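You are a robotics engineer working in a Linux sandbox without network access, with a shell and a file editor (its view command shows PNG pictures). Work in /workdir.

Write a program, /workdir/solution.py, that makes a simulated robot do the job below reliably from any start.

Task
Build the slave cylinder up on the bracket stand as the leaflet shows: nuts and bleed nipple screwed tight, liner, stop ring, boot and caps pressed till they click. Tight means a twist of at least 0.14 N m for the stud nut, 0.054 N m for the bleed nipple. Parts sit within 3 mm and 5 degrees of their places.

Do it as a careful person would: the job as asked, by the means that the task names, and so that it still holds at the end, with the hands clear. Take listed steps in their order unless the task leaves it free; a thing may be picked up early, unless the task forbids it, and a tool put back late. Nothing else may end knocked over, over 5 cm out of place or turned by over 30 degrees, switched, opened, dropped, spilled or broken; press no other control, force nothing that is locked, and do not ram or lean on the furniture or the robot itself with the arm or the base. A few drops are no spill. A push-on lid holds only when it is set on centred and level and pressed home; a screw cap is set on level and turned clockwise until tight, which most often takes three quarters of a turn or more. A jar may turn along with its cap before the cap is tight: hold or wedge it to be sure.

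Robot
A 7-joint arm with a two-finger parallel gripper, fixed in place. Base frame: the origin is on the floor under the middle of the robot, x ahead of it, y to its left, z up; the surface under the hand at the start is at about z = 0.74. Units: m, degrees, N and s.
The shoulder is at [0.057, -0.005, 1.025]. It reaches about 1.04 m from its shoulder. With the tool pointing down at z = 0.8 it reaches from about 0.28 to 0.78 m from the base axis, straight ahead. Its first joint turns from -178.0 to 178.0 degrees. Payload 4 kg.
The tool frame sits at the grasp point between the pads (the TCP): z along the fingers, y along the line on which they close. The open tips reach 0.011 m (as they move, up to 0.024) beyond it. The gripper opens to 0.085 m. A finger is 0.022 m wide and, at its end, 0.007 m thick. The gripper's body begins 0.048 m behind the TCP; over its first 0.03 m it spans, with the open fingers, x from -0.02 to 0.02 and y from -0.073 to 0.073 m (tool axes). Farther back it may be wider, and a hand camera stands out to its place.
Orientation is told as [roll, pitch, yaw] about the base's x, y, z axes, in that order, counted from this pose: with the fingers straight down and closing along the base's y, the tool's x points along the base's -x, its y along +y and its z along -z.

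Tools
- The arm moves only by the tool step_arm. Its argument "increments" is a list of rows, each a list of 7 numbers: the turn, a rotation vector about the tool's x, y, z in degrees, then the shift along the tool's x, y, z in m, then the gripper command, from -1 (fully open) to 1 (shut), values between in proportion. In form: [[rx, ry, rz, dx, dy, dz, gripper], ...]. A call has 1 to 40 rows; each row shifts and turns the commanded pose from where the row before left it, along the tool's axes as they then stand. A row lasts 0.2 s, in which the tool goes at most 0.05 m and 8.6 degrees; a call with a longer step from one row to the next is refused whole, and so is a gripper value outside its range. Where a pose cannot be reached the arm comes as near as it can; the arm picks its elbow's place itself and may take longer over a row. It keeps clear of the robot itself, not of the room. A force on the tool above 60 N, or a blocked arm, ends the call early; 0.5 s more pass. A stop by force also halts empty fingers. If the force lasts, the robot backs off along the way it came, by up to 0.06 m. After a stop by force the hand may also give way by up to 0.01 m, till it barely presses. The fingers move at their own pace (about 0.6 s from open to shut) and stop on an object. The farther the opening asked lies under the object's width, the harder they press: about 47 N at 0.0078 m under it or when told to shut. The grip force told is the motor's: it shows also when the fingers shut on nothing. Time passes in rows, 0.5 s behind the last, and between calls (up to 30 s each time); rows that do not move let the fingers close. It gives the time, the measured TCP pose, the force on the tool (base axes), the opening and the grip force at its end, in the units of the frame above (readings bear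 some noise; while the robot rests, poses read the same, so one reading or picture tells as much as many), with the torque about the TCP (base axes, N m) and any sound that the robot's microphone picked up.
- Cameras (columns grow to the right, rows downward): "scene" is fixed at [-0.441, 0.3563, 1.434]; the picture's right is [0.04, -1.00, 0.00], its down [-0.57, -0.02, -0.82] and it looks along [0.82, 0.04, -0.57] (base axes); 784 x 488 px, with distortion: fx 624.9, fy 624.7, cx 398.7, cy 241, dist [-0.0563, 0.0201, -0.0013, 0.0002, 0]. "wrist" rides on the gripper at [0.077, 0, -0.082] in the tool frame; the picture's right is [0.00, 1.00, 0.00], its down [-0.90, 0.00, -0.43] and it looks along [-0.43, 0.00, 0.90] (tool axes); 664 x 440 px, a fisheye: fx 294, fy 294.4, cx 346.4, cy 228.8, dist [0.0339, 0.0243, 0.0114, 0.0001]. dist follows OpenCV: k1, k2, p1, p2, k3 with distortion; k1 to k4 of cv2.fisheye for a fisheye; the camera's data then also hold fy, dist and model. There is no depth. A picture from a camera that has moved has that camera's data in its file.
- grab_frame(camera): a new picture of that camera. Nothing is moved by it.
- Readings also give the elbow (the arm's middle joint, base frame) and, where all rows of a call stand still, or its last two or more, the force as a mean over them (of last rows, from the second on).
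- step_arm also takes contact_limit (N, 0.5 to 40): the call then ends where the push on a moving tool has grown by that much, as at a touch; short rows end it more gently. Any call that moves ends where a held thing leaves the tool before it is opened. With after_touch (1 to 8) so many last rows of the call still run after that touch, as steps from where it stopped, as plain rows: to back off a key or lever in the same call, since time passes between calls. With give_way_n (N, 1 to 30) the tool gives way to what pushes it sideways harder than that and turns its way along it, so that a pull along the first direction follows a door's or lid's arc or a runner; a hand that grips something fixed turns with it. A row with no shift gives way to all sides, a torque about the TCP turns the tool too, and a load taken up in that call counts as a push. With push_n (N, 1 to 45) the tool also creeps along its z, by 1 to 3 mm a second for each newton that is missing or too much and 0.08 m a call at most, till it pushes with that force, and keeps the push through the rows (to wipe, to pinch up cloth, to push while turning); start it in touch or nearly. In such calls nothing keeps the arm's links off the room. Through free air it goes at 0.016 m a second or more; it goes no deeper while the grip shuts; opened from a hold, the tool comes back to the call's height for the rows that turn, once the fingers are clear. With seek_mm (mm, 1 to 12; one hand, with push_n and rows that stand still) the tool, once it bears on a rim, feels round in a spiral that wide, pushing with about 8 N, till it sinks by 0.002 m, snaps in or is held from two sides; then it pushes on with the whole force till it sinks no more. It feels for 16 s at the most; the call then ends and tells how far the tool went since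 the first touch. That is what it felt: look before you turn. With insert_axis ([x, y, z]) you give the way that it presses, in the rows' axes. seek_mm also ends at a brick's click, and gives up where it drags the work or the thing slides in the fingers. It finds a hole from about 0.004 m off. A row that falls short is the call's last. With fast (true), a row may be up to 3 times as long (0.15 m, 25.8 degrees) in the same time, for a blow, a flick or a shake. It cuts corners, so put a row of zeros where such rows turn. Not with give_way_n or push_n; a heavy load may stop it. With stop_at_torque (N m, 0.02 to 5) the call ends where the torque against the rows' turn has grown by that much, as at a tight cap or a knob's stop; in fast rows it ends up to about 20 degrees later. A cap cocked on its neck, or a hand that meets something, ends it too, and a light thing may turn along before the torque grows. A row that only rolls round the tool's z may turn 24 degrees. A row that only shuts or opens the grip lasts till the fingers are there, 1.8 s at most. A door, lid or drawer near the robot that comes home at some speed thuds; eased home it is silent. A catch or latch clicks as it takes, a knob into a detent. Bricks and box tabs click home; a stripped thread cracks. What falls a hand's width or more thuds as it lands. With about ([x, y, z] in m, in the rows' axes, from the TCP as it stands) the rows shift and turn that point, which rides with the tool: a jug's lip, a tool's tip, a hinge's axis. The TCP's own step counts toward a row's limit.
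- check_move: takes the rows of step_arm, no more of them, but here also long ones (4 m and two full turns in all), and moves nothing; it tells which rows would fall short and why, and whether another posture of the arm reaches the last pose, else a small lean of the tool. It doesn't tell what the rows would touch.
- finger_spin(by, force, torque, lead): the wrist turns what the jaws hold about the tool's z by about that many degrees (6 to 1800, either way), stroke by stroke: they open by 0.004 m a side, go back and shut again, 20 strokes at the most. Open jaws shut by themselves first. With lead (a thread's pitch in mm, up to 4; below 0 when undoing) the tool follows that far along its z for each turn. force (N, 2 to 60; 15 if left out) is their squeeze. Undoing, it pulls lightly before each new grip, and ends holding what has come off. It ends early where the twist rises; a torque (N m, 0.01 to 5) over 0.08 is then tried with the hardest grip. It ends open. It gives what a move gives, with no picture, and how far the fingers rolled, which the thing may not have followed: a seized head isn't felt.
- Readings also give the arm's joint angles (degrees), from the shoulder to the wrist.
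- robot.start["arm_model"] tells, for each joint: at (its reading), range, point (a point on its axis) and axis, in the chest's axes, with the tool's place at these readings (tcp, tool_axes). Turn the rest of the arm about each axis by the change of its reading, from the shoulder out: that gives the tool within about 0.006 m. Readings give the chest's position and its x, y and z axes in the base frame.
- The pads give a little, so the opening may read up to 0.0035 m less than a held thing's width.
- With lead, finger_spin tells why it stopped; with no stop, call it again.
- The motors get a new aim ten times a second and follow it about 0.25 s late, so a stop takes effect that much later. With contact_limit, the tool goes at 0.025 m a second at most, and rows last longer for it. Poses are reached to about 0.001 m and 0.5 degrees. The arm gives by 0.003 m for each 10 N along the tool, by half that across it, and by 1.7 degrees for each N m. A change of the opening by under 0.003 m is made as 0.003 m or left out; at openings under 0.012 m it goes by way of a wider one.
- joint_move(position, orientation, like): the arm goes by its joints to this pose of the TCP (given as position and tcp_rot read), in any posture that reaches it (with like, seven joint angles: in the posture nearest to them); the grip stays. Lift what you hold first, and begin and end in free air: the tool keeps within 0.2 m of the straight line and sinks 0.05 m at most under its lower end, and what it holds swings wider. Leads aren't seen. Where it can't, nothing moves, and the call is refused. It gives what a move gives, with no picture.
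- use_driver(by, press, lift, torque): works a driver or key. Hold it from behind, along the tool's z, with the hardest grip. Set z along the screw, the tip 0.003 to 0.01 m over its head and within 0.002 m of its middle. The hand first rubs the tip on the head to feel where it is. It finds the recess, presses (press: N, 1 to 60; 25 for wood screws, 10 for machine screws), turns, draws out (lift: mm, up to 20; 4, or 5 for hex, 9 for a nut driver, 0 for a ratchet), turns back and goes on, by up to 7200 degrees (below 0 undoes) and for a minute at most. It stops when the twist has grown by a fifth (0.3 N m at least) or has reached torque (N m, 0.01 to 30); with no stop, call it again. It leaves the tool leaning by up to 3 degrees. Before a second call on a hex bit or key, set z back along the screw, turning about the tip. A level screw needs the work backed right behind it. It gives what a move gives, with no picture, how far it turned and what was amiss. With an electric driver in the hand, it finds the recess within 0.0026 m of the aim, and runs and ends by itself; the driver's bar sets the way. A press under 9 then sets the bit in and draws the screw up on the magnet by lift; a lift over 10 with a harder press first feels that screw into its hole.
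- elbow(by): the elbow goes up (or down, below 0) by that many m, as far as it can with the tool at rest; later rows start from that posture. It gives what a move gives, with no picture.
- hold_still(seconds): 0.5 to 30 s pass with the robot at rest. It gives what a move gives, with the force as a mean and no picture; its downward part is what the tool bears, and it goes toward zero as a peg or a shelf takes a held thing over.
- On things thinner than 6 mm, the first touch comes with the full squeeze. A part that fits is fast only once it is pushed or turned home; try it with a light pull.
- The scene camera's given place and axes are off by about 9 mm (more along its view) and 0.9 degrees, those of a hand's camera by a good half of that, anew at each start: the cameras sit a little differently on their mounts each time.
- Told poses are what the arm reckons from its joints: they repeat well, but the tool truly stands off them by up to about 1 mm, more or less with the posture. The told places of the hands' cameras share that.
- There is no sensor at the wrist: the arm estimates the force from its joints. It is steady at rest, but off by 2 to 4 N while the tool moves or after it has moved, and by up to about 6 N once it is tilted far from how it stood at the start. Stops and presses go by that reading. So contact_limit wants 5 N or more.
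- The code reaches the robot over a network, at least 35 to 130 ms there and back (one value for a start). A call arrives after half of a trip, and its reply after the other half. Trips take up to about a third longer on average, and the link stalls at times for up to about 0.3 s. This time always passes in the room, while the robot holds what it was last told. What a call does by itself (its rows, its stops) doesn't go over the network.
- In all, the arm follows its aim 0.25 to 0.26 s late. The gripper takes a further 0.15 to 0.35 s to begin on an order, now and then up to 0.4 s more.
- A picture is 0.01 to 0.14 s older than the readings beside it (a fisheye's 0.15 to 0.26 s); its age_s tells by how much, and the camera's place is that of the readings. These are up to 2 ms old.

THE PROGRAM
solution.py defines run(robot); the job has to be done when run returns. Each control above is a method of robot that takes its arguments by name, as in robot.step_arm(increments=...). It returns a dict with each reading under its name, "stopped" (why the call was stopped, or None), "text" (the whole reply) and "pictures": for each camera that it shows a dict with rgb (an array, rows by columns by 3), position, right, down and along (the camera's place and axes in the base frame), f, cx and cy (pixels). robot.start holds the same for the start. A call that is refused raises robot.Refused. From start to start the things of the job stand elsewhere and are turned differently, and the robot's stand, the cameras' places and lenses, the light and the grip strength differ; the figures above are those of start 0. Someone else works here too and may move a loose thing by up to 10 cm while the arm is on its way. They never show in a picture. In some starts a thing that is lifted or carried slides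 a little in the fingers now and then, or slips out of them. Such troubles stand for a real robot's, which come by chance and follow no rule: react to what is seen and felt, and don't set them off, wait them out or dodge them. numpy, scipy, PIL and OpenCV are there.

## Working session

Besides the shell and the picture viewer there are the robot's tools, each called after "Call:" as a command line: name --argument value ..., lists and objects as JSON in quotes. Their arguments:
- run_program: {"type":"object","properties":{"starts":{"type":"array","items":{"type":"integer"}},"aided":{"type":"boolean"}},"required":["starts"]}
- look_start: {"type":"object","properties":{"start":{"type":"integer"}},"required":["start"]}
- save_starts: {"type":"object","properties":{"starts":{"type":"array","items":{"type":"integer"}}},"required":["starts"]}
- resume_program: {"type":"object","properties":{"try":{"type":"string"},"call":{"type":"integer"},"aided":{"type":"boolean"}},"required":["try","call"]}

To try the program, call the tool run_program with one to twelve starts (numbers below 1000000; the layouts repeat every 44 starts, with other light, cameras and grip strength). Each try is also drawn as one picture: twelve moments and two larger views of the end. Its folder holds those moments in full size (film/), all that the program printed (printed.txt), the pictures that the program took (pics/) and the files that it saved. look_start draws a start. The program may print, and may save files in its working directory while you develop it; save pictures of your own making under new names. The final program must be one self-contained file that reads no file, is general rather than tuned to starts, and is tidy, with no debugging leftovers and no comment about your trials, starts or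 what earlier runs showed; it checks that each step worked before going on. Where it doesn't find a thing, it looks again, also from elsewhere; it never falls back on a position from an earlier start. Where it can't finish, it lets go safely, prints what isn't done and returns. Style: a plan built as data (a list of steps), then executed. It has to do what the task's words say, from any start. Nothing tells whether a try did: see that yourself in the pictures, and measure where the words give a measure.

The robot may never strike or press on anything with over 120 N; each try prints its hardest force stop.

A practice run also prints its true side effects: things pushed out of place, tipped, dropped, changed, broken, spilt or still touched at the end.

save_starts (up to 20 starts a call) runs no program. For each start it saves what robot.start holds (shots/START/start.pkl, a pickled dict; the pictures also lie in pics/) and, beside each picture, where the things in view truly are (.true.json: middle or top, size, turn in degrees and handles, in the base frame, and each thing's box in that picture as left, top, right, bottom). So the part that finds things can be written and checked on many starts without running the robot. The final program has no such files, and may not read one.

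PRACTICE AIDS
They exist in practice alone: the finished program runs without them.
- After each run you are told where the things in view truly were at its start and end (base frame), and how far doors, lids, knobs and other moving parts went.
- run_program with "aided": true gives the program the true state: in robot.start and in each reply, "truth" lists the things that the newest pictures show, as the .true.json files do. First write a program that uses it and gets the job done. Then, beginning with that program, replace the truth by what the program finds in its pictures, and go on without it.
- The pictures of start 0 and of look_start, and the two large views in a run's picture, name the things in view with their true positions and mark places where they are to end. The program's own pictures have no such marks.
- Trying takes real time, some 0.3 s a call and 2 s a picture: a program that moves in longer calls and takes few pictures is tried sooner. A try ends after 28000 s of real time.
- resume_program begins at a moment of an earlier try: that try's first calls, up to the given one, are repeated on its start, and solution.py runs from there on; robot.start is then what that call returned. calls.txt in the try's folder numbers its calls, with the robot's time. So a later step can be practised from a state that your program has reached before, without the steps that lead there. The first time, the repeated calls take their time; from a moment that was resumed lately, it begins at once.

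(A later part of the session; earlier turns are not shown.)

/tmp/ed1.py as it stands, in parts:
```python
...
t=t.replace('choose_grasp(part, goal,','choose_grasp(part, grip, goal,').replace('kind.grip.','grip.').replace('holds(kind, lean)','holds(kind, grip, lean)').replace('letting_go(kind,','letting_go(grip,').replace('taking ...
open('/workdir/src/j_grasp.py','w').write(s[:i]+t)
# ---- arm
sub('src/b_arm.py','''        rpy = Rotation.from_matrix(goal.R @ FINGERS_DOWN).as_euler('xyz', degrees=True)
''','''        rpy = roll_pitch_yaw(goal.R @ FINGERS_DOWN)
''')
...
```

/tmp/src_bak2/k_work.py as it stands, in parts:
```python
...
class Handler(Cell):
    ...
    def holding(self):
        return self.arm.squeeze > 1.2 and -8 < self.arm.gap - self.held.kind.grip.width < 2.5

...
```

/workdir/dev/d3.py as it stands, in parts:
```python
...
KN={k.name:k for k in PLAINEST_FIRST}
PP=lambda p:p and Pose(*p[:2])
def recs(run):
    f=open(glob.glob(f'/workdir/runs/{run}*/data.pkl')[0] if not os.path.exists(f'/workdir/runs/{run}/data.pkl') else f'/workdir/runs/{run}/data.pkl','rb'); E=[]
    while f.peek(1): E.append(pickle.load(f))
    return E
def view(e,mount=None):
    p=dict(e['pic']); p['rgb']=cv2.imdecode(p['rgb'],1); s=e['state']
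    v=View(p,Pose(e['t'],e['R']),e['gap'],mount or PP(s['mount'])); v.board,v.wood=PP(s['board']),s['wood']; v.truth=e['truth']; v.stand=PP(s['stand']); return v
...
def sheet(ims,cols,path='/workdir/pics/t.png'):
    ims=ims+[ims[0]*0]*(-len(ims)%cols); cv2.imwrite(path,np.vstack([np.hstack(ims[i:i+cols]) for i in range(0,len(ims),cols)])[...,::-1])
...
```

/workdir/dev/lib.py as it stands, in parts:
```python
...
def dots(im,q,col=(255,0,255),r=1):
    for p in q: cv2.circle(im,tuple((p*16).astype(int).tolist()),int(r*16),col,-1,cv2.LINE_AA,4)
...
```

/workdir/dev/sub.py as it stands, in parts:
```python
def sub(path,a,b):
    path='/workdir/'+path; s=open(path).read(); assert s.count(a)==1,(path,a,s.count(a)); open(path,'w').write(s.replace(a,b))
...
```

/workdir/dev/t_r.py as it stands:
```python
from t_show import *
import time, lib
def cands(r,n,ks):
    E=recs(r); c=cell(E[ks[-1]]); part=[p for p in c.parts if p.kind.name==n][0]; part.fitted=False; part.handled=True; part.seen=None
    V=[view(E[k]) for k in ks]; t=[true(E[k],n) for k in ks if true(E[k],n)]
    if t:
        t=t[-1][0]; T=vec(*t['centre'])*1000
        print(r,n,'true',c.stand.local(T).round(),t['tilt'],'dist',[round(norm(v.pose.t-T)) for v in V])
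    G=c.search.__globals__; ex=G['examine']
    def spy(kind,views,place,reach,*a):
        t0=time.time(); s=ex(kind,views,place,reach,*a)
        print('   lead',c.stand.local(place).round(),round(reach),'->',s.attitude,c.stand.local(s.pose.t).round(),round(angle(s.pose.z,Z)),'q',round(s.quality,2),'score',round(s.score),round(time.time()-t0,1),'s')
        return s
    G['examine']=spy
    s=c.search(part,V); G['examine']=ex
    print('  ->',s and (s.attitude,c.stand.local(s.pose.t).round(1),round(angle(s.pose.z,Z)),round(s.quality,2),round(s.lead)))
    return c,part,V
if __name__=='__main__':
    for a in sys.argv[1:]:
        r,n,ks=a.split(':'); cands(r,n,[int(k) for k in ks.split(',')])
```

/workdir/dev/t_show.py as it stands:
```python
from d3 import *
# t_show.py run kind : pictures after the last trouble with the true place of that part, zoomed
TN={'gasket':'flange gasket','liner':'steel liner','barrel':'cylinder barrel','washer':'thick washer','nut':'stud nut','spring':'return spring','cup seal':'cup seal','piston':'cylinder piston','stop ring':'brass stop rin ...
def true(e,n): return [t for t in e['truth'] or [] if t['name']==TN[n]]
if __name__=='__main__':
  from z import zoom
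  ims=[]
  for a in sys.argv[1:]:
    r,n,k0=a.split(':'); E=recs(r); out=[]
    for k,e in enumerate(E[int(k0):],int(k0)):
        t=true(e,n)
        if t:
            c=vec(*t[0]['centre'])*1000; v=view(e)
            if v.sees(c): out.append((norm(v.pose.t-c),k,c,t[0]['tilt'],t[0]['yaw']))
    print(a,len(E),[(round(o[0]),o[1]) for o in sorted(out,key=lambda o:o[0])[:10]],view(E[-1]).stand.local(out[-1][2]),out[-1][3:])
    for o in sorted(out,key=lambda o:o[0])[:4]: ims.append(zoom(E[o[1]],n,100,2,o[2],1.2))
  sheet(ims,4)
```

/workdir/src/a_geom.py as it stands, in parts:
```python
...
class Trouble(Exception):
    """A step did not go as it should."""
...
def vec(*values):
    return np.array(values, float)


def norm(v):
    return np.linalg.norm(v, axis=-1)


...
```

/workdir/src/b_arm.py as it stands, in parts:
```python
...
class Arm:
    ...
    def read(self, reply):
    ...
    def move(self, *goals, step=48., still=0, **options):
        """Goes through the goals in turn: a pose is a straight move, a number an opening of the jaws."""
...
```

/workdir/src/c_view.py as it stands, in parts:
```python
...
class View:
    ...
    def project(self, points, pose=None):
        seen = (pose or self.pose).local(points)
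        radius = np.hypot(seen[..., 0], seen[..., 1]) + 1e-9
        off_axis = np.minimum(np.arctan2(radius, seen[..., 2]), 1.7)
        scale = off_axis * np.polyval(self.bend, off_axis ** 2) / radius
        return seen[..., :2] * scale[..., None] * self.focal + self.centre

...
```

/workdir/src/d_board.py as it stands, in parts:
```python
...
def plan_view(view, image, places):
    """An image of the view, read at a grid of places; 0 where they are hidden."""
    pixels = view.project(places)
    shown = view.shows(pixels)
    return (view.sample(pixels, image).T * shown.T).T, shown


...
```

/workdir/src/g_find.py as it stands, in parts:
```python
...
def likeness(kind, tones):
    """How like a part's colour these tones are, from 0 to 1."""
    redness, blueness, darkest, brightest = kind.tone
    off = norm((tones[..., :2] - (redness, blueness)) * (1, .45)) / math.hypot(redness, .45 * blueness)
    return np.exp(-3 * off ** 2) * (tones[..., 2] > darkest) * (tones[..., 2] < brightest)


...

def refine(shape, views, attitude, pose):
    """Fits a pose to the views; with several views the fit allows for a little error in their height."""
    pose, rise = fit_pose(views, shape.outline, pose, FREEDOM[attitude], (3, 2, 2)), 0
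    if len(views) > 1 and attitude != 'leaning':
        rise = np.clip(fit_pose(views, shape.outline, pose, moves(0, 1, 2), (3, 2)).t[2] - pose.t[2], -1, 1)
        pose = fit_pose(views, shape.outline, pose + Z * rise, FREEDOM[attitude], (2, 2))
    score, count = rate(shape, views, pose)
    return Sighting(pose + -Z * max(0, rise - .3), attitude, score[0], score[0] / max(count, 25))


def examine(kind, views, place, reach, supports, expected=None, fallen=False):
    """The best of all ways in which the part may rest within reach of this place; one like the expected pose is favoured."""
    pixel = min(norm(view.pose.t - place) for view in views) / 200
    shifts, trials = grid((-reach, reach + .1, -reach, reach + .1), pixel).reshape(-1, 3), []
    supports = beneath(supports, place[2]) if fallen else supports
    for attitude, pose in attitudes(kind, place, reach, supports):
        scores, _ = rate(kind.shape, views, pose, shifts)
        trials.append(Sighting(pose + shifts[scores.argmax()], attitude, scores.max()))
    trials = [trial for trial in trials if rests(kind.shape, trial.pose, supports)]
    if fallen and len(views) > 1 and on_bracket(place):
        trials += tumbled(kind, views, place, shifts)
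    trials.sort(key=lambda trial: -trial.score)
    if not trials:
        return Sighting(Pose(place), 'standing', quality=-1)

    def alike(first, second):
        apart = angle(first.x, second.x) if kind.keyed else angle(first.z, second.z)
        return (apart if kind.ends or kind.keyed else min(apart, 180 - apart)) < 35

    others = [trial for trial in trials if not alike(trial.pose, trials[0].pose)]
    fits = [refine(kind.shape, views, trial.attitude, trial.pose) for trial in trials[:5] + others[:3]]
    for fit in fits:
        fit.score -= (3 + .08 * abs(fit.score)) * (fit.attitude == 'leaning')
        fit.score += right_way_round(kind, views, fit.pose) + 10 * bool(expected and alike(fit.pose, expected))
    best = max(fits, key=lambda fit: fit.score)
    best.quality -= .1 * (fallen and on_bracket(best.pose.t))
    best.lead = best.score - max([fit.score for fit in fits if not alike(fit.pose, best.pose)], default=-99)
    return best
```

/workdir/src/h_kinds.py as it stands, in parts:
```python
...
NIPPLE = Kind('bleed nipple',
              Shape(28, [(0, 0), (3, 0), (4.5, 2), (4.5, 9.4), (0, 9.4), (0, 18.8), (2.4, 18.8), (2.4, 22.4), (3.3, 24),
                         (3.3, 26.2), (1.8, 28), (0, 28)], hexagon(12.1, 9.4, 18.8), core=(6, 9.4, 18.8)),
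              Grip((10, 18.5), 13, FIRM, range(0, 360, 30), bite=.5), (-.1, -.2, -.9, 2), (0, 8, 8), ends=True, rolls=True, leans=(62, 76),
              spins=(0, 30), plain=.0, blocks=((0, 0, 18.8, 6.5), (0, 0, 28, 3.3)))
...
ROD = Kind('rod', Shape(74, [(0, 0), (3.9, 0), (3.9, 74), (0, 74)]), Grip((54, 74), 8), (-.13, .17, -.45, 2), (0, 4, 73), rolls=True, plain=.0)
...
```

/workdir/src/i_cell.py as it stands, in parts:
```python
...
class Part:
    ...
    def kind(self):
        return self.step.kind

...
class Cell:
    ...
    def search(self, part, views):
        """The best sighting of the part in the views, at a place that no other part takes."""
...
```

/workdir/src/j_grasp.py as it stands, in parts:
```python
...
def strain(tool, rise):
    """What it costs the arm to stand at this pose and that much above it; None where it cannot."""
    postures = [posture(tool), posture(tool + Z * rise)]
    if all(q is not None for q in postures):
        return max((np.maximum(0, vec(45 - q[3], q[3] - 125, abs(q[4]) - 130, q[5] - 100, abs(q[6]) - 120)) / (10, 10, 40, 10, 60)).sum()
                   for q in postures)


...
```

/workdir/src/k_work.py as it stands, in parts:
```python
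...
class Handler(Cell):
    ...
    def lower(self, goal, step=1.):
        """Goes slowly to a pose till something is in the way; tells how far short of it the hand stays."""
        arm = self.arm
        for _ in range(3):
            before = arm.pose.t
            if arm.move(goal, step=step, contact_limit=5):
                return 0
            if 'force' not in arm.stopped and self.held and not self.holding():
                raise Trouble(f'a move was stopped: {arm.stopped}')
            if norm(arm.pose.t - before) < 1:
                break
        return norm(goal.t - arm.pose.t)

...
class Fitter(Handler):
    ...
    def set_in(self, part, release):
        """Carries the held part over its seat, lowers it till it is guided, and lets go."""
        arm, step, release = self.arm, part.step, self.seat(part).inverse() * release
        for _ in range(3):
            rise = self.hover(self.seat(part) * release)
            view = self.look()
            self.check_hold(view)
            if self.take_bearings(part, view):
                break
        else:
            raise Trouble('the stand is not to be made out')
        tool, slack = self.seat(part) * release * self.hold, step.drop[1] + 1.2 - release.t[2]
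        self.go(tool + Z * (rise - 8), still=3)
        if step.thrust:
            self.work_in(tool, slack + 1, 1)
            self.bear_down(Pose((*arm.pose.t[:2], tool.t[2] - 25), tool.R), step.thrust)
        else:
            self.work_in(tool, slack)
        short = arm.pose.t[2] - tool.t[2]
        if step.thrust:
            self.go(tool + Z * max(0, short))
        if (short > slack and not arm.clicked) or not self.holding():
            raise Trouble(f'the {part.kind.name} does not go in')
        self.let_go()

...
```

View /workdir/pics/t.png

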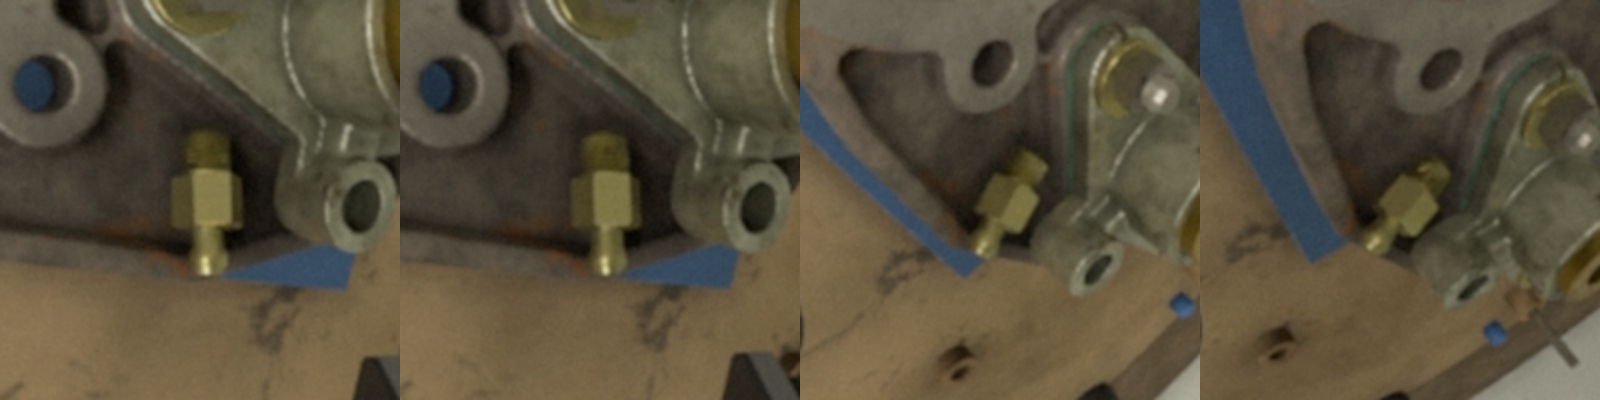

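```bash
cd /workdir/dev; cat ../src/c_view.py | sed -n 1,190p
```

```text
# ---------------------------------------------------------------- pictures

class View:
    """A picture of the hand's fisheye camera; mount corrects the camera's told place."""

    def __init__(self, picture, tool, gap, mount):
        self.rgb = np.asarray(picture['rgb'], np.float32)
        self.focal, self.centre = vec(picture['f'], picture['fy']), vec(picture['cx'], picture['cy']) - .5
        self.bend = np.r_[picture['dist'][::-1], 1]
        u, _, vt = np.linalg.svd(vec(picture['right'], picture['down'], picture['along']).T)
        self.told = Pose(vec(*picture['position']) * 1000, u @ vt)
        self.tool, self.gap = tool, gap
        self.board, self.wood = None, 0
        self.remount(mount)

    def remount(self, mount):
        self.pose = self.told * mount
        hand = np.zeros(self.rgb.shape[:2], np.uint8)
        for block in hand_blocks(self.gap)[:-2]:
            cv2.fillConvexPoly(hand, cv2.convexHull(self.project(self.tool(block)).round().astype(np.int32)), 1)
        rows, columns = np.indices(hand.shape)
        hand[np.hypot(columns - self.centre[0], rows - self.centre[1]) > 1.15 * self.focal[0]] = 1
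        hand[[0, -1]] = hand[:, [0, -1]] = 1
        self.free = cv2.dilate(hand, np.ones((5, 5))) == 0

    def project(self, points, pose=None):
        seen = (pose or self.pose).local(points)
        radius = np.hypot(seen[..., 0], seen[..., 1]) + 1e-9
        off_axis = np.minimum(np.arctan2(radius, seen[..., 2]), 1.7)
        scale = off_axis * np.polyval(self.bend, off_axis ** 2) / radius
        return seen[..., :2] * scale[..., None] * self.focal + self.centre

    def ray(self, pixels):
        flat = (pixels - self.centre) / self.focal
        radius = off_axis = norm(flat)
        for _ in range(10):
            off_axis = radius / np.polyval(self.bend, off_axis ** 2)
        seen = np.concatenate([unit(flat) * np.sin(off_axis)[..., None], np.cos(off_axis)[..., None]], -1)
        return seen @ self.pose.R.T

    def on_level(self, pixels, height):
        ray = self.ray(pixels)
        return self.pose.t + ray * ((height - self.pose.t[2]) / np.minimum(ray[..., 2], -.05))[..., None]

    def shows(self, pixels):
        index = np.clip(pixels.round(), 0, vec(*self.free.shape[::-1]) - 1).astype(int)
        return self.free[index[..., 1], index[..., 0]]

    def sees(self, points):
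        """Which of these places are in the picture and hidden neither by the hand nor by the board."""
        seen = self.shows(self.project(points))
        if self.board:
            local, eye = self.board.local(points), self.board.local(self.pose.t)
            x, y, _ = np.moveaxis(local + (eye - local) * (local[..., 2:] / (local[..., 2:] - eye[2])), -1, 0)
            seen &= (local[..., 2] > -1) | (x < BOARD[0]) | (x > BOARD[1]) | (y < BOARD[2]) | (y > BOARD[3])
        return seen

    @property
    def tones(self):
        """Redness, blueness and brightness as logarithms, counted from the colour of the board."""
        red, green, blue = np.log(cv2.GaussianBlur(self.rgb, (0, 0), .8) + 3).transpose(2, 0, 1)
        return np.dstack([red - green, blue - green, green]) - np.float32(self.wood)

    def evidence(self):
        """For eight directions, how strongly each pixel speaks for or against an edge there, in hundredths."""
        smooth = cv2.GaussianBlur(np.sqrt(self.rgb + 12), (0, 0), .7)
        gx, gy = cv2.Sobel(smooth, -1, 1, 0), cv2.Sobel(smooth, -1, 0, 1)
        xx, yy, xy = (cv2.GaussianBlur((a * b).sum(2), (0, 0), .6) for a, b in ((gx, gx), (gy, gy), (gx, gy)))
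        across, strength = np.arctan2(2 * xy, xx - yy) / 2, np.sqrt(np.hypot(xx - yy, 2 * xy))
        pixels, step = np.dstack(np.indices(xx.shape)[::-1]), np.dstack([np.cos(across), np.sin(across)])
        crest = strength >= np.maximum(self.sample(pixels + step, strength), self.sample(pixels - step, strength))
        value = crest * np.clip(np.log(strength / np.median(strength[self.free]) / 1.4 + 1e-6), 0, 1.7)
        maps = (value * (abs(wrap(np.degrees(across) - 22.5 * k, 180)) < 22) for k in range(8))
        cross = cv2.getStructuringElement(cv2.MORPH_CROSS, (3, 3))
        return np.array([np.maximum(100 * m, 85 * cv2.dilate(m, cross)) - 50 for m in maps], np.int8)

    def support(self, points, tangents, shifts=np.zeros((1, 3))):
        """The summed evidence for these edges after each of the shifts, and the number of edge points in sight.

        Points that crowd in the picture share one vote.
        """
        seen = self.sees(points)
        if not seen.any():
            return np.zeros(len(shifts)), 0
        points, tangents = points[seen], tangents[seen]
        pixels, middle = self.project(points), points.mean(0)
        along = self.project(points + .1 * tangents) - pixels
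        direction = np.round(np.arctan2(along[:, 0], -along[:, 1]) * 8 / np.pi).astype(int) % 8
        moved = (pixels + (self.project(middle + shifts) - self.project(middle))[:, None]).round().astype(int)
        _, height, width = self.evidence.shape
        values = self.evidence.take((direction * height + moved[..., 1]) * width + moved[..., 0], mode='clip')
        spacing = max(1.5, 1.8 * self.focal[0] / norm(middle - self.pose.t))
        votes = 1 / np.maximum(0, 1 - cdist(pixels, pixels) / spacing).sum(1)
        return values @ votes / 100, votes.sum()

    def sample(self, pixels, image=None):
        """The picture's values at a two-dimensional array of pixel places."""
        image = self.rgb if image is None else image
        return cv2.remap(image, pixels.astype(np.float32), None, cv2.INTER_CUBIC, borderMode=cv2.BORDER_REPLICATE)

    def across(self, points, tangents, reach):
        """Colour profiles across model edges, in half pixels out to reach on both sides."""
        pixels = self.project(points)
        along = unit(self.project(points + .1 * tangents) - pixels)
        normals = along[:, ::-1] * (1, -1)
        line = pixels[:, None] + normals[:, None] * np.arange(-reach, reach + .1, .5)[:, None]
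        return pixels, normals, sum(self.sample(line + k * along[:, None]) for k in (-1, 0, 1)) / 3

    def edges(self, points, tangents, reach):
        """Finds the picture's edges near model edge points: which were found, where, and their normals."""
        pixels, normals, profiles = self.across(points, tangents, reach + 1)
        slope = norm(profiles[:, 2:] - profiles[:, :-2])
        offsets = np.arange(-reach - .5, reach + .6, .5)
        best = (slope * np.exp(-.5 * (offsets / reach) ** 2))[:, 1:-1].argmax(1) + 1
        before, peak, after = (slope[np.arange(len(best)), best + k] for k in (-1, 0, 1))
        offset = offsets[best] + .25 * (before - after) / np.minimum(before - 2 * peak + after, -1e-6)
        found = (peak >= before) & (peak >= after) & (peak > 4) & self.sees(points)
        return found, (pixels + normals * offset[:, None])[found], normals[found]


def circle(centre, radius, count=40):
    """Points and tangents of a level circle."""
    a = np.arange(count) * 2 * np.pi / count
    return centre + radius * np.c_[np.cos(a), np.sin(a), 0 * a], np.c_[-np.sin(a), np.cos(a), 0 * a]


def line(start, end, count):
    share = (np.arange(count)[:, None] + .5) / count
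    return start + share * (end - start), np.tile(unit(end - start), (count, 1))


def joined(edges):
    return tuple(np.vstack(column) for column in zip(*edges))


def slab_edges(x0, x1, y0, y1, top, foot, eye, count):
    """The outline of a flat box: the foot of the sides that face the eye, the top of the others."""
    corners = vec((x0, y0, 0), (x1, y0, 0), (x1, y1, 0), (x0, y1, 0))
    facing = (eye[1] < y0, eye[0] > x1, eye[1] > y1, eye[0] < x0)
    return [line(corners[k] + Z * level, corners[(k + 1) % 4] + Z * level, count // (1 + k % 2))
            for k, level in enumerate(np.where(facing, foot, top))]


def solve(residuals, size, scale, spread):
    """One robust Gauss-Newton step; spread is how far each unknown may be expected to move."""
    base = residuals(np.zeros(size))
    slopes = np.array([(residuals(.01 * e) - base) / .01 for e in np.eye(size)]).T
    step = np.zeros(size)
    for _ in range(10):
        weights = 1 / (1 + ((base + slopes @ step) / scale) ** 2)
        step = -np.linalg.solve(slopes.T @ (slopes * weights[:, None]) + np.diag(1 / spread ** 2),
                                slopes.T @ (weights * base))
    return step


def fit_pose(views, outline, pose, freedom, reaches=(4, 2, 2)):
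    """Moves a pose along the rows of freedom(pose) till outline(eye), in its frame, lies on the pictures' edges."""
    for reach in reaches:
        ways, matches = freedom(pose), []
        for view in views:
            points, tangents = outline(pose.local(view.pose.t))
            found, pixels, normals = view.edges(pose(points), tangents @ pose.R.T, reach)
            matches.append((view, points[found], pixels, normals))

        def residuals(step):
            moved = pose.nudged(step @ ways)
            return np.concatenate([((v.project(moved(p)) - px) * n).sum(1) for v, p, px, n in matches])

        pose = pose.nudged(solve(residuals, len(ways), reach / 5, np.full(len(ways), 3.)) @ ways)
    return pose


def match(views, outline, pose):
    """The share of the outline in view that has an edge of the pictures within a pixel."""
    hits = total = 0
    for view in views:
        points, tangents = outline(pose.local(view.pose.t))
        pixels = view.project(pose(points))
        found, edge, _ = view.edges(pose(points), tangents @ pose.R.T, 3)
        hits += (norm(edge - pixels[found]) < .9).sum()
        total += view.shows(pixels).sum()
    return hits / max(total, 15)


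def moves(*which):
    """A freedom of so many of: shifts along x, y, z (0, 1, 2) and turns about them (3, 4, 5)."""
    return lambda pose: np.eye(6)[list(which)]
```

```bash
cd /workdir/dev; cat > /tmp/a.py <<'E'
import sys; sys.path.insert(0,'/workdir/dev')
from t_show import *
def share(kind,v,pose):
    pts=pose(Z*np.linspace(-.4,.4,12)[:,None]*kind.shape.height)
    tones,shown=plan_view(v,v.tones,pts[None])
    return likeness(kind,tones)[shown].mean() if shown.any() else -1, tones[shown].mean(0)
for r in sorted(glob.glob('/workdir/runs/061*'))+sorted(glob.glob('/workdir/runs/052*'))[:6]:
    r=r.split('/')[-1]; E=recs(r); out=[]
    for k,e in enumerate(E):
        for n in('rod','bleed nipple'):
            if e['name'] in('inspect '+n,):
                s=[q for nn,q,f in e['state']['parts'] if nn==n][0]; t=true(e,n)
                if s:
                    P=PP(s); err=norm(P.t-vec(*t[0]['centre'])*1000) if t else 999
                    out.append('%s%d:%s%.2f'%(n[0],k,'' if err<4 else 'F',share(KN[n],view(e),P)[0]))
    print(r,' '.join(out))
E
python /tmp/a.py
```

```text
061_start10 b47:F0.06 b48:F0.04 b52:0.28 b53:0.61 r60:0.00
061_start20 b52:0.66 b53:0.86 r60:0.00
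061_start24 b47:0.19 b48:0.60 b50:0.73 b51:0.74 r58:0.01
061_start27 b47:0.63 b48:0.85 r55:0.00 r60:F0.01 r61:F0.00 r63:F0.00 r64:F0.00 r66:F0.00 r67:F0.00 r69:F0.00 r70:F0.00 r72:F0.00 r73:F0.00 r75:F0.00 r76:F0.00 r78:F0.00 r79:F0.00
061_start28 b47:F0.04 b48:F0.06 b52:0.60 b53:0.42 r60:0.00 r63:0.00
061_start37 b47:0.34 b48:0.63 r55:0.00
061_start40 b52:0.59 b53:0.81 b54:0.61 b56:0.61 b57:0.86 r64:0.00
061_start43 b47:0.62 b48:0.64 b50:0.59 b51:0.59 r64:0.03
061_start45 b52:0.63 b53:0.69 b56:0.57 b57:0.64 b63:F0.22 b64:F0.04 b68:0.51 b69:0.58 b70:0.22 b71:0.70 b81:F0.00 b82:F0.01 b86:F0.07 b87:F0.07 b128:0.57 b129:0.31 b130:0.62 b131:0.48 b141:F0.00 b142:F0.01 b146:F0.06 b147:F0.06
061_start47 b62:0.71 b63:0.37 r70:0.00
061_start48 b53:0.69 b54:0.81 b59:0.62 b60:0.78 r68:0.00
061_start50 b47:0.59 b48:0.44 b49:0.64 r57:0.00
052_start44 b54:0.33 b55:0.77 r63:0.02 r66:0.00
052_start46 
052_start51 b47:0.60 b48:0.74 r62:0.02
052_start56 b53:0.81 b54:0.72 b55:0.57 r62:0.00
052_start61 b52:0.32 b53:0.49 b55:0.69 b56:0.78 r63:0.00
052_start66 b53:0.70 b54:0.75 r61:0.00
```

```bash
cd /workdir; grep -E "rod .*(lying|leaning)" runs/*/log.txt | cut -c1-200 | head -20; grep -l ROD exp/*.py; grep -E "TROUBLE.* rod " runs/*/log.txt | cut -c1-160 | grep -v 061_start27 | head -20
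```

```text
runs/049_start5/log.txt:  43     72 inspect rod True lying [ 275.3 -164.5    3.6] tilt 90 q 0.34 lead 85 err [ 1.   0.6 -0. ] 90 cpu 1 pic 3
runs/049_start5/log.txt:  66    125 inspect rod True lying [ 275.8 -163.9    3.7] tilt 90 q 0.27 lead 84 err [ 0.2  0.5 -0.1] 90 cpu 1 pic 7
runs/061_start27/log.txt: 417   1119 find rod None lying [128.8 -62.2  14.6] tilt 90 q 0.27 lead 23 err [236.9 -82.5  22.6] 0 cpu 1 pic 59
runs/061_start27/log.txt: 424   1140 inspect rod True lying [118.6 -66.2  13.6] tilt 90 q 0.13 lead 43 err [247.  -86.9  23.6] 0 cpu 1 pic 61
runs/061_start27/log.txt: 441   1210 inspect rod True lying [113.3 -66.3  14.9] tilt 90 q 0.18 lead 40 err [250.7 -90.6  22.3] 0 cpu 1 pic 64
runs/061_start27/log.txt: 458   1281 inspect rod True lying [109.7 -66.5  14.4] tilt 90 q 0.08 lead 37 err [253.4 -93.   22.8] 0 cpu 1 pic 67
runs/061_start27/log.txt: 475   1352 inspect rod True lying [112.6 -66.4  14.9] tilt 90 q 0.12 lead 30 err [251.3 -91.   22.3] 0 cpu 1 pic 70
runs/061_start27/log.txt: 489   1416 inspect rod True lying [114.2 -66.3  14.7] tilt 90 q 0.16 lead 49 err [250.1 -90.   22.5] 0 cpu 1 pic 73
runs/061_start27/log.txt: 506   1487 inspect rod True lying [114.1 -66.1  14.9] tilt 90 q 0.17 lead 45 err [250.1 -90.2  22.3] 0 cpu 1 pic 76
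runs/061_start27/log.txt: 523   1559 inspect rod True lying [105.7 -66.4  14.1] tilt 90 q 0.13 lead 28 err [256.2 -95.9  23.1] 0 cpu 1 pic 79
exp/topple.py
runs/042_start3/log.txt: 416   1193 TROUBLE set_in rod the rod does not go in | tip [ 84.1  -3.8 140. ] tilt 0 gap 8.1 sq 46 F [1.9 0.3 4.9]   pic 61 ['[ 86.9  
runs/044_start12/log.txt: 411   1158 TROUBLE take rod the rod is no longer where it was | tip [352.   48.2 107.4] tilt 10 gap 19.5 sq 0 F [-1.   0.8 -0.4]   pic
runs/044_start15/log.txt: 715   1681 TROUBLE set_in rod the rod has slid in the fingers | tip [ 90.6  -4.5 177.2] tilt 20 gap 8.1 sq 42 F [-0.9 -0.6  0.9]   pic
runs/044_start9/log.txt: 418   1098 TROUBLE take rod the rod is no longer where it was | tip [345.4  51.7  93.2] tilt 20 gap 20.4 sq 0 F [-0.4  0.4  0.6]   pic 
runs/044_start9/log.txt: 433   1118 TROUBLE set_in rod the rod has slid in the fingers | tip [ 84.1   0.7 177.3] tilt 20 gap 7.9 sq 57 F [ 0.  -0.7  0.8]   pic 
runs/052_start44/log.txt: 721   2578 TROUBLE set_in rod the rod has slid in the fingers | tip [ 84.1  -3.4 176.8] tilt 10 gap 8.0 sq 32 F [ 0.7 -0.2 -0.2]   pic
runs/061_start28/log.txt: 423   1165 TROUBLE set_in rod the rod has slid in the fingers | tip [ 83.3  -3.4 177.2] tilt 10 gap 8.0 sq 55 F [ 0.3 -0.7 -1.8]   pic
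```

```bash
cd /workdir/dev; cat ../exp/topple.py; cut -c1-170 ../runs/049_start5/log.txt | head -30; cat > /tmp/a.py <<'E'
import sys; sys.path.insert(0,'/workdir/dev')
from t_show import *
E=recs('049_start5')
t=[true(e,'rod') for e in E]
s=[q for nn,q,f in E[4]['state']['parts'] if nn=='rod'][0]; pose=PP(s)
for k,e in enumerate(E[:9]):
    v=view(e); pts=pose(Z*np.linspace(-.4,.4,12)[:,None]*74)
    for dz in (0,2,3.9):
        tones,shown=plan_view(v,v.tones,pts[None]+Z*dz)
        if shown.any(): print(k,e['name'],dz,round(norm(v.pose.t-pose.t)),likeness(ROD,tones)[shown].mean().round(2),tones[shown].mean(0))
E
python /tmp/a.py; python t_show.py 049_start5:rod:0
```

```text
def run(robot):
    c=_restore(robot,'/workdir/runs/045_start5/state0021.pkl'); arm=c.arm
    for kind,lean in ((ROD,35),(BOOT,100)):
        part=_part(c,kind); c.locate(part)
        spot=c.spare_spots(part)[0]
        goal=Goal([Pose(spot+Z*(kind.shape.height/2+8),turn(Z*a)@turn(Y*lean)) for a in range(0,360,30)],(0,30))
        g=c.grasp_for(part,kind.grip,goal); c.take(part,g); c.hover(g.release); c.go(g.release*c.hold); c.go(70,still=5)
        try:
            c.free_hand(); c.locate(part)
            print(kind.name,_truth(c,kind))
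            step=part.step
            g=c.grasp_for(part, kind.grip, Goal([c.seat(part) * spun(a) for a in step.spins], step.drop, step.slant))
            if g:
                c.take(part,g); c.hover(g.release); v=c.look(); c.check_hold(v); print(_inhand(c)); c.free_hand()
            else: c.lay_anew(part)
            c.locate(part); print(kind.name,_truth(c,kind))
        except Trouble as e: print(e)
  24     38 inspect rod True standing [355.4  43.9  37. ] tilt 0 q 0.51 lead 41 err [ 0.1  0.5 -0.4] 0 cpu 0 pic 0
  24     38 grasp_for rod skew0 cost 1.0 tilt 20->15 open 20 drop 0.0 cpu 0 pic 0
  29     49 lower  short 0.0 tip [353.8  46.7  53. ] tilt 20 gap 19.5 sq 0 F [ 1.4 -1.2 -0.8]   cpu 0 pic 1
  31     52 take rod tip [353.7  46.5  94.8] tilt 20 gap 8.1 sq 64 F [ 0.8  0.2 -0.9]   cpu 0 pic 1
  38     62 free_hand  tip [ 284.9 -167.2   69.4] tilt 15 gap 76.0 sq 0 F [ 0.4 -1.  -0.7]   cpu 0 pic 1
  43     72 inspect rod True lying [ 275.3 -164.5    3.6] tilt 90 q 0.34 lead 85 err [ 1.   0.6 -0. ] 90 cpu 1 pic 3
  43     72 grasp_for rod skew0 cost 8.3 tilt 0->90 open 20 drop 1.0 cpu 1 pic 3
  48     84 lower  short 0.0 tip [ 249.7 -156.7    2. ] tilt 0 gap 19.5 sq 0 F [ 0.8  0.2 -1.4]   cpu 0 pic 4
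  50     87 take rod tip [ 249.8 -156.9   25. ] tilt 0 gap 8.1 sq 64 F [ 1.6 -0.3 -1.5]   cpu 0 pic 4
  59    110 lower  short 0.0 tip [ 249.4 -157.     1.7] tilt 0 gap 7.7 sq 63 F [ 1.8 -0.4  1.4]   cpu 0 pic 5
  61    112 set_down  tip [ 249.1 -157.2   15.4] tilt 0 gap 14.3 sq 0 F [ 2.5 -2.  -1.4]   cpu 0 pic 5
  61    112 free_hand  tip [ 249.1 -157.2   15.4] tilt 0 gap 14.3 sq 0 F [ 2.5 -2.  -1.4]   cpu 0 pic 5
  66    125 inspect rod True lying [ 275.8 -163.9    3.7] tilt 90 q 0.27 lead 84 err [ 0.2  0.5 -0.1] 90 cpu 1 pic 7
  70    131 inspect boot True standing [401.6  19.1  18. ] tilt 0 q 0.77 lead 103 err [ 0.9 -0.3 -0.4] 0 cpu 0 pic 8
  70    131 grasp_for boot skew0 cost 7.3 tilt 40->60 open 56 drop 0.0 cpu 2 pic 8
  76    148 lower  short 0.0 tip [403.9  27.2   9.8] tilt 40 gap 56.1 sq 0 F [ 1.9 -0.2 -1.7]   cpu 0 pic 9
  78    152 take boot tip [405.2  29.5  61.1] tilt 40 gap 37.2 sq 4 F [ 1.2  0.7 -1.9]   cpu 0 pic 9
  80    153    ! refused joint_move it found no way there; nothing moved
  86    174 free_hand  tip [ 145.1 -171.    27.9] tilt 60 gap 76.0 sq 0 F [2.6 0.1 2. ]   cpu 0 pic 9
  94    191 inspect boot False standing [ 156.8 -168.1   17.6] tilt 0 q 0.00 lead 0 err [-9.5  0.6 -1. ] 116 cpu 1 pic 11
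 103    210 find boot None leaning [ 149.1 -174.7   16.8] tilt 116 q 0.71 lead 256 err [ 0.6 -0.2 -0.2] 116 cpu 1 pic 14
 110    230 inspect boot True leaning [ 149.2 -174.8   17.2] tilt 117 q 0.57 lead 148 err [ 0.6 -0.  -0.6] 116 cpu 1 pic 16
 110    230 grasp_for boot skew0 cost 7.3 tilt 37->80 open 56 drop 2.0 cpu 0 pic 16
 116    247 lower  short 0.0 tip [ 137.  -177.3   20.6] tilt 37 gap 56.1 sq 0 F [ 0.6 -1.1  1.1]   cpu 0 pic 17
 118    250 take boot tip [ 135.5 -177.9   67.5] tilt 37 gap 35.7 sq 6 F [ 1.4 -0.7  1.6]   cpu 0 pic 17
 120    252    ! refused joint_move it found no way there; nothing moved
 126    266    ! refused joint_move it found no way there; nothing moved
 129    283 lower  short 0.0 tip [ 135.  -177.8   18.6] tilt 37 gap 35.7 sq 6 F [ 0.8 -0.1  1. ]   cpu 0 pic 18
 131    286 set_down  tip [ 136.4 -178.    61.9] tilt 37 gap 50.5 sq 0 F [1.2 0.3 2.2]   cpu 0 pic 18
 131    286 free_hand  tip [ 136.4 -178.    61.9] tilt 37 gap 50.5 sq 0 F [1.2 0.3 2.2]   cpu 0 pic 18
0 inspect rod 0 272 0.09 [-0.01  0.02  0.13]
0 inspect rod 2 272 0.08 [-0.01  0.02  0.13]
0 inspect rod 3.9 272 0.08 [-0.01  0.01  0.12]
2 inspect rod 0 196 0.66 [-0.16  0.28  0.52]
2 inspect rod 2 196 0.65 [-0.15  0.28  0.53]
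2 inspect rod 3.9 196 0.63 [-0.16  0.29  0.54]
3 inspect rod 0 157 0.99 [-0.14  0.17  0.11]
3 inspect rod 2 157 0.98 [-0.14  0.17  0.11]
3 inspect rod 3.9 157 0.99 [-0.14  0.17  0.11]
4 take rod 0 159 0.98 [-0.14  0.17  0.05]
4 take rod 2 159 0.98 [-0.14  0.17  0.05]
4 take rod 3.9 159 0.97 [-0.14  0.17  0.06]
6 inspect rod 0 160 0.98 [-0.14  0.18  0.09]
6 inspect rod 2 160 0.98 [-0.14  0.18  0.09]
6 inspect rod 3.9 160 0.98 [-0.14  0.17  0.09]
7 inspect rod 0 162 0.28 [-0.19  0.35  0.69]
7 inspect rod 2 162 0.27 [-0.19  0.35  0.69]
7 inspect rod 3.9 162 0.28 [-0.19  0.35  0.7 ]
8 inspect boot 0 294 0.58 [-0.07  0.11 -0.09]
8 inspect boot 2 294 0.95 [-0.13  0.21  0.26]
8 inspect boot 3.9 294 0.48 [-0.17  0.31  0.62]
049_start5:rod:0 21 [(157, 3), (159, 4), (160, 6), (162, 7), (162, 1), (163, 0), (196, 2), (229, 12), (238, 10), (256, 20)] [ 275.51 -163.39    3.58] (90, 30.0)
```

View /workdir/pics/t.png

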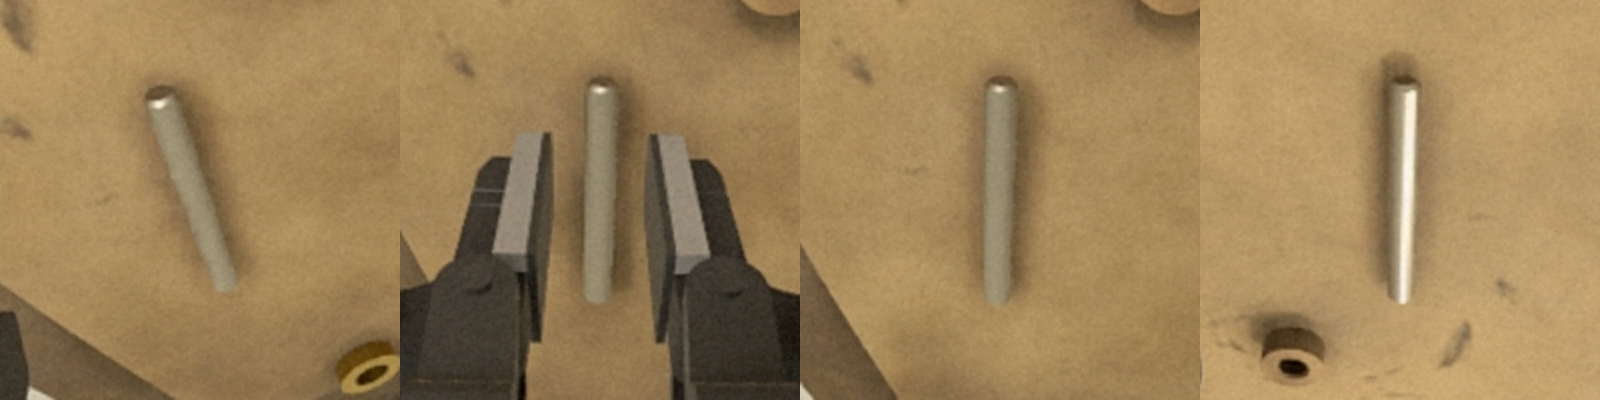

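```bash
cd /workdir; for f in runs/04[4-9]*/log.txt runs/05*/log.txt runs/06*/log.txt; do n=$(grep -c -E "TROUBLE.*(not gripped|no longer)" $f); if [ $n -ge 2 ]; then echo $f $n; grep -E "TROUBLE.*(not gripped|no longer)" $f | cut -c1-110 | head -4; fi; done 2>/dev/null | head -70; cat dev/sub.py
```

```text
runs/044_start15/log.txt 2
 300    491 TROUBLE take washer the washer is no longer where it was | tip [-276.6  -58.1   20.7] tilt 0 gap 3
 923   2241 TROUBLE take blue tip the blue tip is no longer where it was | tip [-96.   51.   43.5] tilt 20 gap
runs/045_start5/log.txt 2
 327    849 TROUBLE take bleed nipple the bleed nipple is not gripped | tip [252.2 -50.7  10.1] tilt 20 gap 0.
 342    888 TROUBLE take bleed nipple the bleed nipple is not gripped | tip [253.5 -56.3  10.1] tilt 20 gap 0.
runs/057_start46/log.txt 8
  52    308 TROUBLE take gasket the gasket is not gripped | tip [87.   7.2 68.4] tilt 0 gap 48.4 sq 1 F [ 0.3 
  81    374 TROUBLE take gasket the gasket is not gripped | tip [86.3  7.3 68.1] tilt 0 gap 48.4 sq 0 F [-0.4 
 110    442 TROUBLE take gasket the gasket is not gripped | tip [85.3  8.1 68.2] tilt 0 gap 48.4 sq 0 F [-0.3 
 139    508 TROUBLE take gasket the gasket is not gripped | tip [85.8  7.2 68.2] tilt 0 gap 48.4 sq 1 F [ 1.1 
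runs/060_start46/log.txt 2
  47    101 TROUBLE take gasket the gasket is not gripped | tip [ -30.6 -168.6    0.5] tilt 0 gap 48.0 sq 1 F 
  56    115 TROUBLE take gasket the gasket is not gripped | tip [ -30.3 -168.6    0.5] tilt 0 gap 48.4 sq 1 F 
runs/061_start27/log.txt 7
 431   1184 TROUBLE take rod the rod is not gripped | tip [119.5 -74.2  10.9] tilt 10 gap 71.2 sq 0 F [-0.5  3
 448   1255 TROUBLE take rod the rod is not gripped | tip [113.  -73.4  10.9] tilt 10 gap 71.2 sq 0 F [0.  1.8
 465   1326 TROUBLE take rod the rod is not gripped | tip [109.8 -74.1  11.5] tilt 10 gap 71.2 sq 0 F [-0.2  0
 479   1392 TROUBLE take rod the rod is no longer where it was | tip [112.8 -72.5  40.5] tilt 10 gap 85.1 sq 0
def sub(path,a,b):
    path='/workdir/'+path; s=open(path).read(); assert s.count(a)==1,(path,a,s.count(a)); open(path,'w').write(s.replace(a,b))
def subdef(path,name,new):
    """replace the def/class block called name"""
    import re
    path='/workdir/'+path; L=open(path).read().split('\n'); idx=[i for i,l in enumerate(L) if re.match(r'\s*(def|class) '+name+r'\b',l)]; assert len(idx)==1,(name,idx)
    i=idx[0]; ind=len(L[i])-len(L[i].lstrip()); j=i+1
    while j<len(L) and (not L[j].strip() or len(L[j])-len(L[j].lstrip())>ind): j+=1
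    while not L[j-1].strip(): j-=1
    L[i:j]=new.strip('\n').split('\n') if new.strip() else []; open(path,'w').write('\n'.join(L))
```

```bash
cd /workdir/dev; cp -r ../src /tmp/src_bak8; cat > /tmp/e.py <<'E'
import sys; sys.path.insert(0,'/workdir/dev')
from sub import *
sub('src/g_find.py','''def refine(shape,''','''def coloured(kind, views, pose):
    """How much of a slender part's colour the views show along its axis, from 0 to 1."""
    axis = pose(Z * kind.shape.height * np.linspace(-.4, .4, 12)[:, None])
    shown = [tones[seen] for tones, seen in (plan_view(view, view.tones, axis[None]) for view in views)]
    return likeness(kind, np.vstack(shown)).sum() / max(1, sum(map(len, shown)))


def refine(shape,''')
sub('src/g_find.py','''    best.lead =''','''    if fallen and (kind is NIPPLE or kind is ROD and best.attitude != 'standing'):
        best.quality += np.interp(coloured(kind, views, best.pose), (.06, .16, .4), (-.8, 0, .12))
    best.lead =''')
sub('src/j_grasp.py','''        return max((np.maximum(0, vec(45 - q[3], q[3] - 125, abs(q[4]) - 130, q[5] - 100, abs(q[6]) - 120)) / (10, 10, 40, 10, 60)).sum()
                   for q in postures)''','''        beyond = [(45 - q[3], q[3] - 125, abs(q[4]) - 130, q[5] - 100, abs(q[6]) - 120, abs(q[6]) - 155) for q in postures]
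        return (np.maximum(0, beyond) / (10, 10, 40, 10, 60, 3)).sum(1).max()''')
sub('src/k_work.py','''            if arm.move(goal, step=step, contact_limit=5):
                return 0
''','''            if arm.move(goal, step=step, contact_limit=5):
                if norm(goal.t - arm.pose.t) > 15:
                    raise Trouble('the arm does not reach there')
                return 0
''')
sub('src/k_work.py','''        if (short > slack and not arm.clicked) or not self.holding():''','''        if not self.holding() or not arm.clicked and (short > slack or norm((arm.pose.t - tool.t)[:2]) > 7):''')
E
python /tmp/e.py; python t_r.py 061_start27:rod:57,58,59 "061_start45:bleed nipple:65,66,67" "061_start45:bleed nipple:125,126,127"; cd ..; grep -h -E "work_in" runs/05[02]*/log.txt runs/061*/log.txt | awk '{print}' | sed -E 's/\[ */[/' | awk '{print $4,$5,$6,$7,$9,$10}' | head -0; python - <<'E'
import glob,re
import numpy as np
seats=np.array([(85.6,-3.4),(127.6,-3.4),(47.6,-3.4),(85.6,-36.4)])
n=0
for f in glob.glob('/workdir/runs/05[02]*/log.txt')+glob.glob('/workdir/runs/061*/log.txt'):
    L=open(f).read().split('\n'); last=None
    for l in L:
        m=re.search(r'(lower|work_in) .*tip \[([^\]]*)\]',l)
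        if m:
            p=np.array(list(map(float,m.group(2).split())))
            if m.group(1)=='work_in':
                n+=1
                d=np.linalg.norm((p-last)[:2])
                if d>3: print(f.split('/')[-2],round(d,1),l[:120])
            last=p
print(n)
E
```

```text
061_start27 rod true [354.  49.  37.] 0 dist [221, 203, 219]
   lead [166. 129.  -6.] 35 -> lying [125. 137.  -8.] 90 q 0.68 score 77 0.6 s
  -> ('lying', array([125.2, 136.8,  -7.9]), 90, np.float64(0.68), 57)
061_start45 bleed nipple true [ 63. -43.  68.] 71 dist [188, 181, 169]
   lead [ 63. -45.  76.] 10 -> leaning [ 64. -42.  69.] 106 q 0.18 score 20 4.4 s
  -> ('leaning', array([ 63.6, -42.4,  68.7]), 106, np.float64(0.18), 1)
061_start45 bleed nipple true [ 63. -43.  68.] 71 dist [346, 475, 396]
   lead [25. 32. 19.] 10 -> lying [22. 26. 17.] 90 q 0.08 score -2 0.7 s
  -> ('lying', array([22. , 26. , 17.2]), 90, np.float64(0.08), 7)
052_start46 6.6   42    135 work_in  short 5.1 of 2.7 tip [87.6  2.6 77.9] tilt 20 gap 49.3 sq 33 F [ 8.  -1.3  5.1]   cpu 0 pic 9
050_start29 8.0  202    455 work_in  short 6.3 of 3.2 tip [120.1  -1.6  92.4] tilt 1 gap 3.9 sq 0 F [2.2 0.4 5.9]   cpu 0 pic 30
061_start45 4.2  365    971 work_in  short 43.5 of 1.8 tip [ 85.8 -25.8 142.3] tilt 79 gap 12.0 sq 37 F [-1.8 -0.9  0.8]   cpu 0 pic 55
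061_start45 12.6  393   1067 work_in  short -2.3 of 1.8 tip [ 69.2 -29.8  97. ] tilt 80 gap 12.0 sq 34 F [-0.8 -0.8  1.5] ow 5: it sank a
061_start40 7.7  381   1014 work_in  short -1.1 of 2.2 tip [ 88.4 -40.4  98.7] tilt 91 gap 4.1 sq 0 F [-1.6  1.6  2.3] ow 5: the held th
548
```

```bash
cd /workdir/dev; cat z.py; cat > /tmp/a.py <<'E'
import sys; sys.path.insert(0,'/workdir/dev')
from t_r import *
from z import zoom
ims=[]
for r,n,ks in (('061_start27','rod',(57,58,59)),('061_start45','bleed nipple',(125,126,127))):
    c,part,V=cands(r,n,ks); s=c.search(part,V); E=recs(r)
    for k,v in zip(ks,V):
        axis=s.pose(Z*part.kind.shape.height*np.linspace(-.4,.4,12)[:,None])
        t,sh=plan_view(v,v.tones,axis[None]); print(k,sh.sum(),t[sh].mean(0) if sh.any() else '',likeness(part.kind,t[sh]).round(1))
        im=v.rgb.clip(0,255).astype(np.uint8).copy(); dots(im,v.project(axis),(255,0,255),.6); ims.append(im)
sheet(ims,3)
E
python /tmp/a.py
```

```text
# z.py run:pic[,pic] ... : zoomed crops around a part (name in env K) without overlay, with overlay
from d3 import *
def zoom(e,name,half=55,k=4,centre=None,gain=1):
    v=view(e); P=[PP(s) for n,s,_ in e['state']['parts'] if n==name and s]
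    if e['state']['hold'] and e['state']['hold'][0]==name: P=[v.tool*Pose(*e['state']['hold'][1:]).inverse()]
    c=centre if centre is not None else P[0].t
    x,y=v.project(c).round().astype(int); im=np.pad((255*(v.rgb/255)**(1/gain)).clip(0,255).astype(np.uint8),((half,half),(half,half),(0,0)))[max(y,0):y+2*half,max(x,0):x+2*half]
    im=cv2.resize(im,(2*half*k,2*half*k),interpolation=cv2.INTER_CUBIC)
    if P and os.environ.get('O'):
        p=P[0]; Q=p(KN[name].shape.outline(p.local(v.pose.t))[0]); dots(im,(v.project(Q)-(x-half,y-half)+.5)*k-.5,(255,0,255),.8)
    return im
if __name__=='__main__':
    ims=[]
    for a in sys.argv[2:]:
        r,ks=a.split(':'); E=recs(r); ims+=[zoom(E[int(k)],sys.argv[1],int(os.environ.get('H',55)),int(os.environ.get('K',3)),gain=float(os.environ.get('GA',1))) for k in ks.split(',')]
    sheet(ims,min(4,len(ims)))
061_start27 rod true [354.  49.  37.] 0 dist [221, 203, 219]
   lead [166. 129.  -6.] 35 -> lying [125. 137.  -8.] 90 q 0.68 score 77 0.5 s
  -> ('lying', array([125.2, 136.8,  -7.9]), 90, np.float64(0.68), 57)
57 12 [-0.16  0.28  0.59] [0.7 0.7 0.7 0.7 0.6 0.6 0.6 0.6 0.6 0.6 0.6 0.6]
58 12 [-0.16  0.27  0.4 ] [0.7 0.7 0.7 0.7 0.7 0.7 0.7 0.7 0.7 0.6 0.6 0.6]
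59 0  []
061_start45 bleed nipple true [ 63. -43.  68.] 71 dist [346, 475, 396]
   lead [25. 32. 19.] 10 -> lying [22. 26. 17.] 90 q 0.08 score -2 0.5 s
  -> ('lying', array([22. , 26. , 17.2]), 90, np.float64(0.08), 7)
125 12 [-0.12 -0.2   0.05] [1.  1.  0.8 0.8 0.9 0.9 1.  1.  0.9 0.9 0.7 0.9]
126 12 [-0.12  0.07 -0.4 ] [0.  0.  0.  0.  0.  0.  0.  0.  0.1 0.3 0.  0. ]
127 12 [-0.16  0.02 -0.49] [0.2 0.1 0.1 0.1 0.1 0.  0.  0.1 0.1 0.2 0.2 0.2]
```

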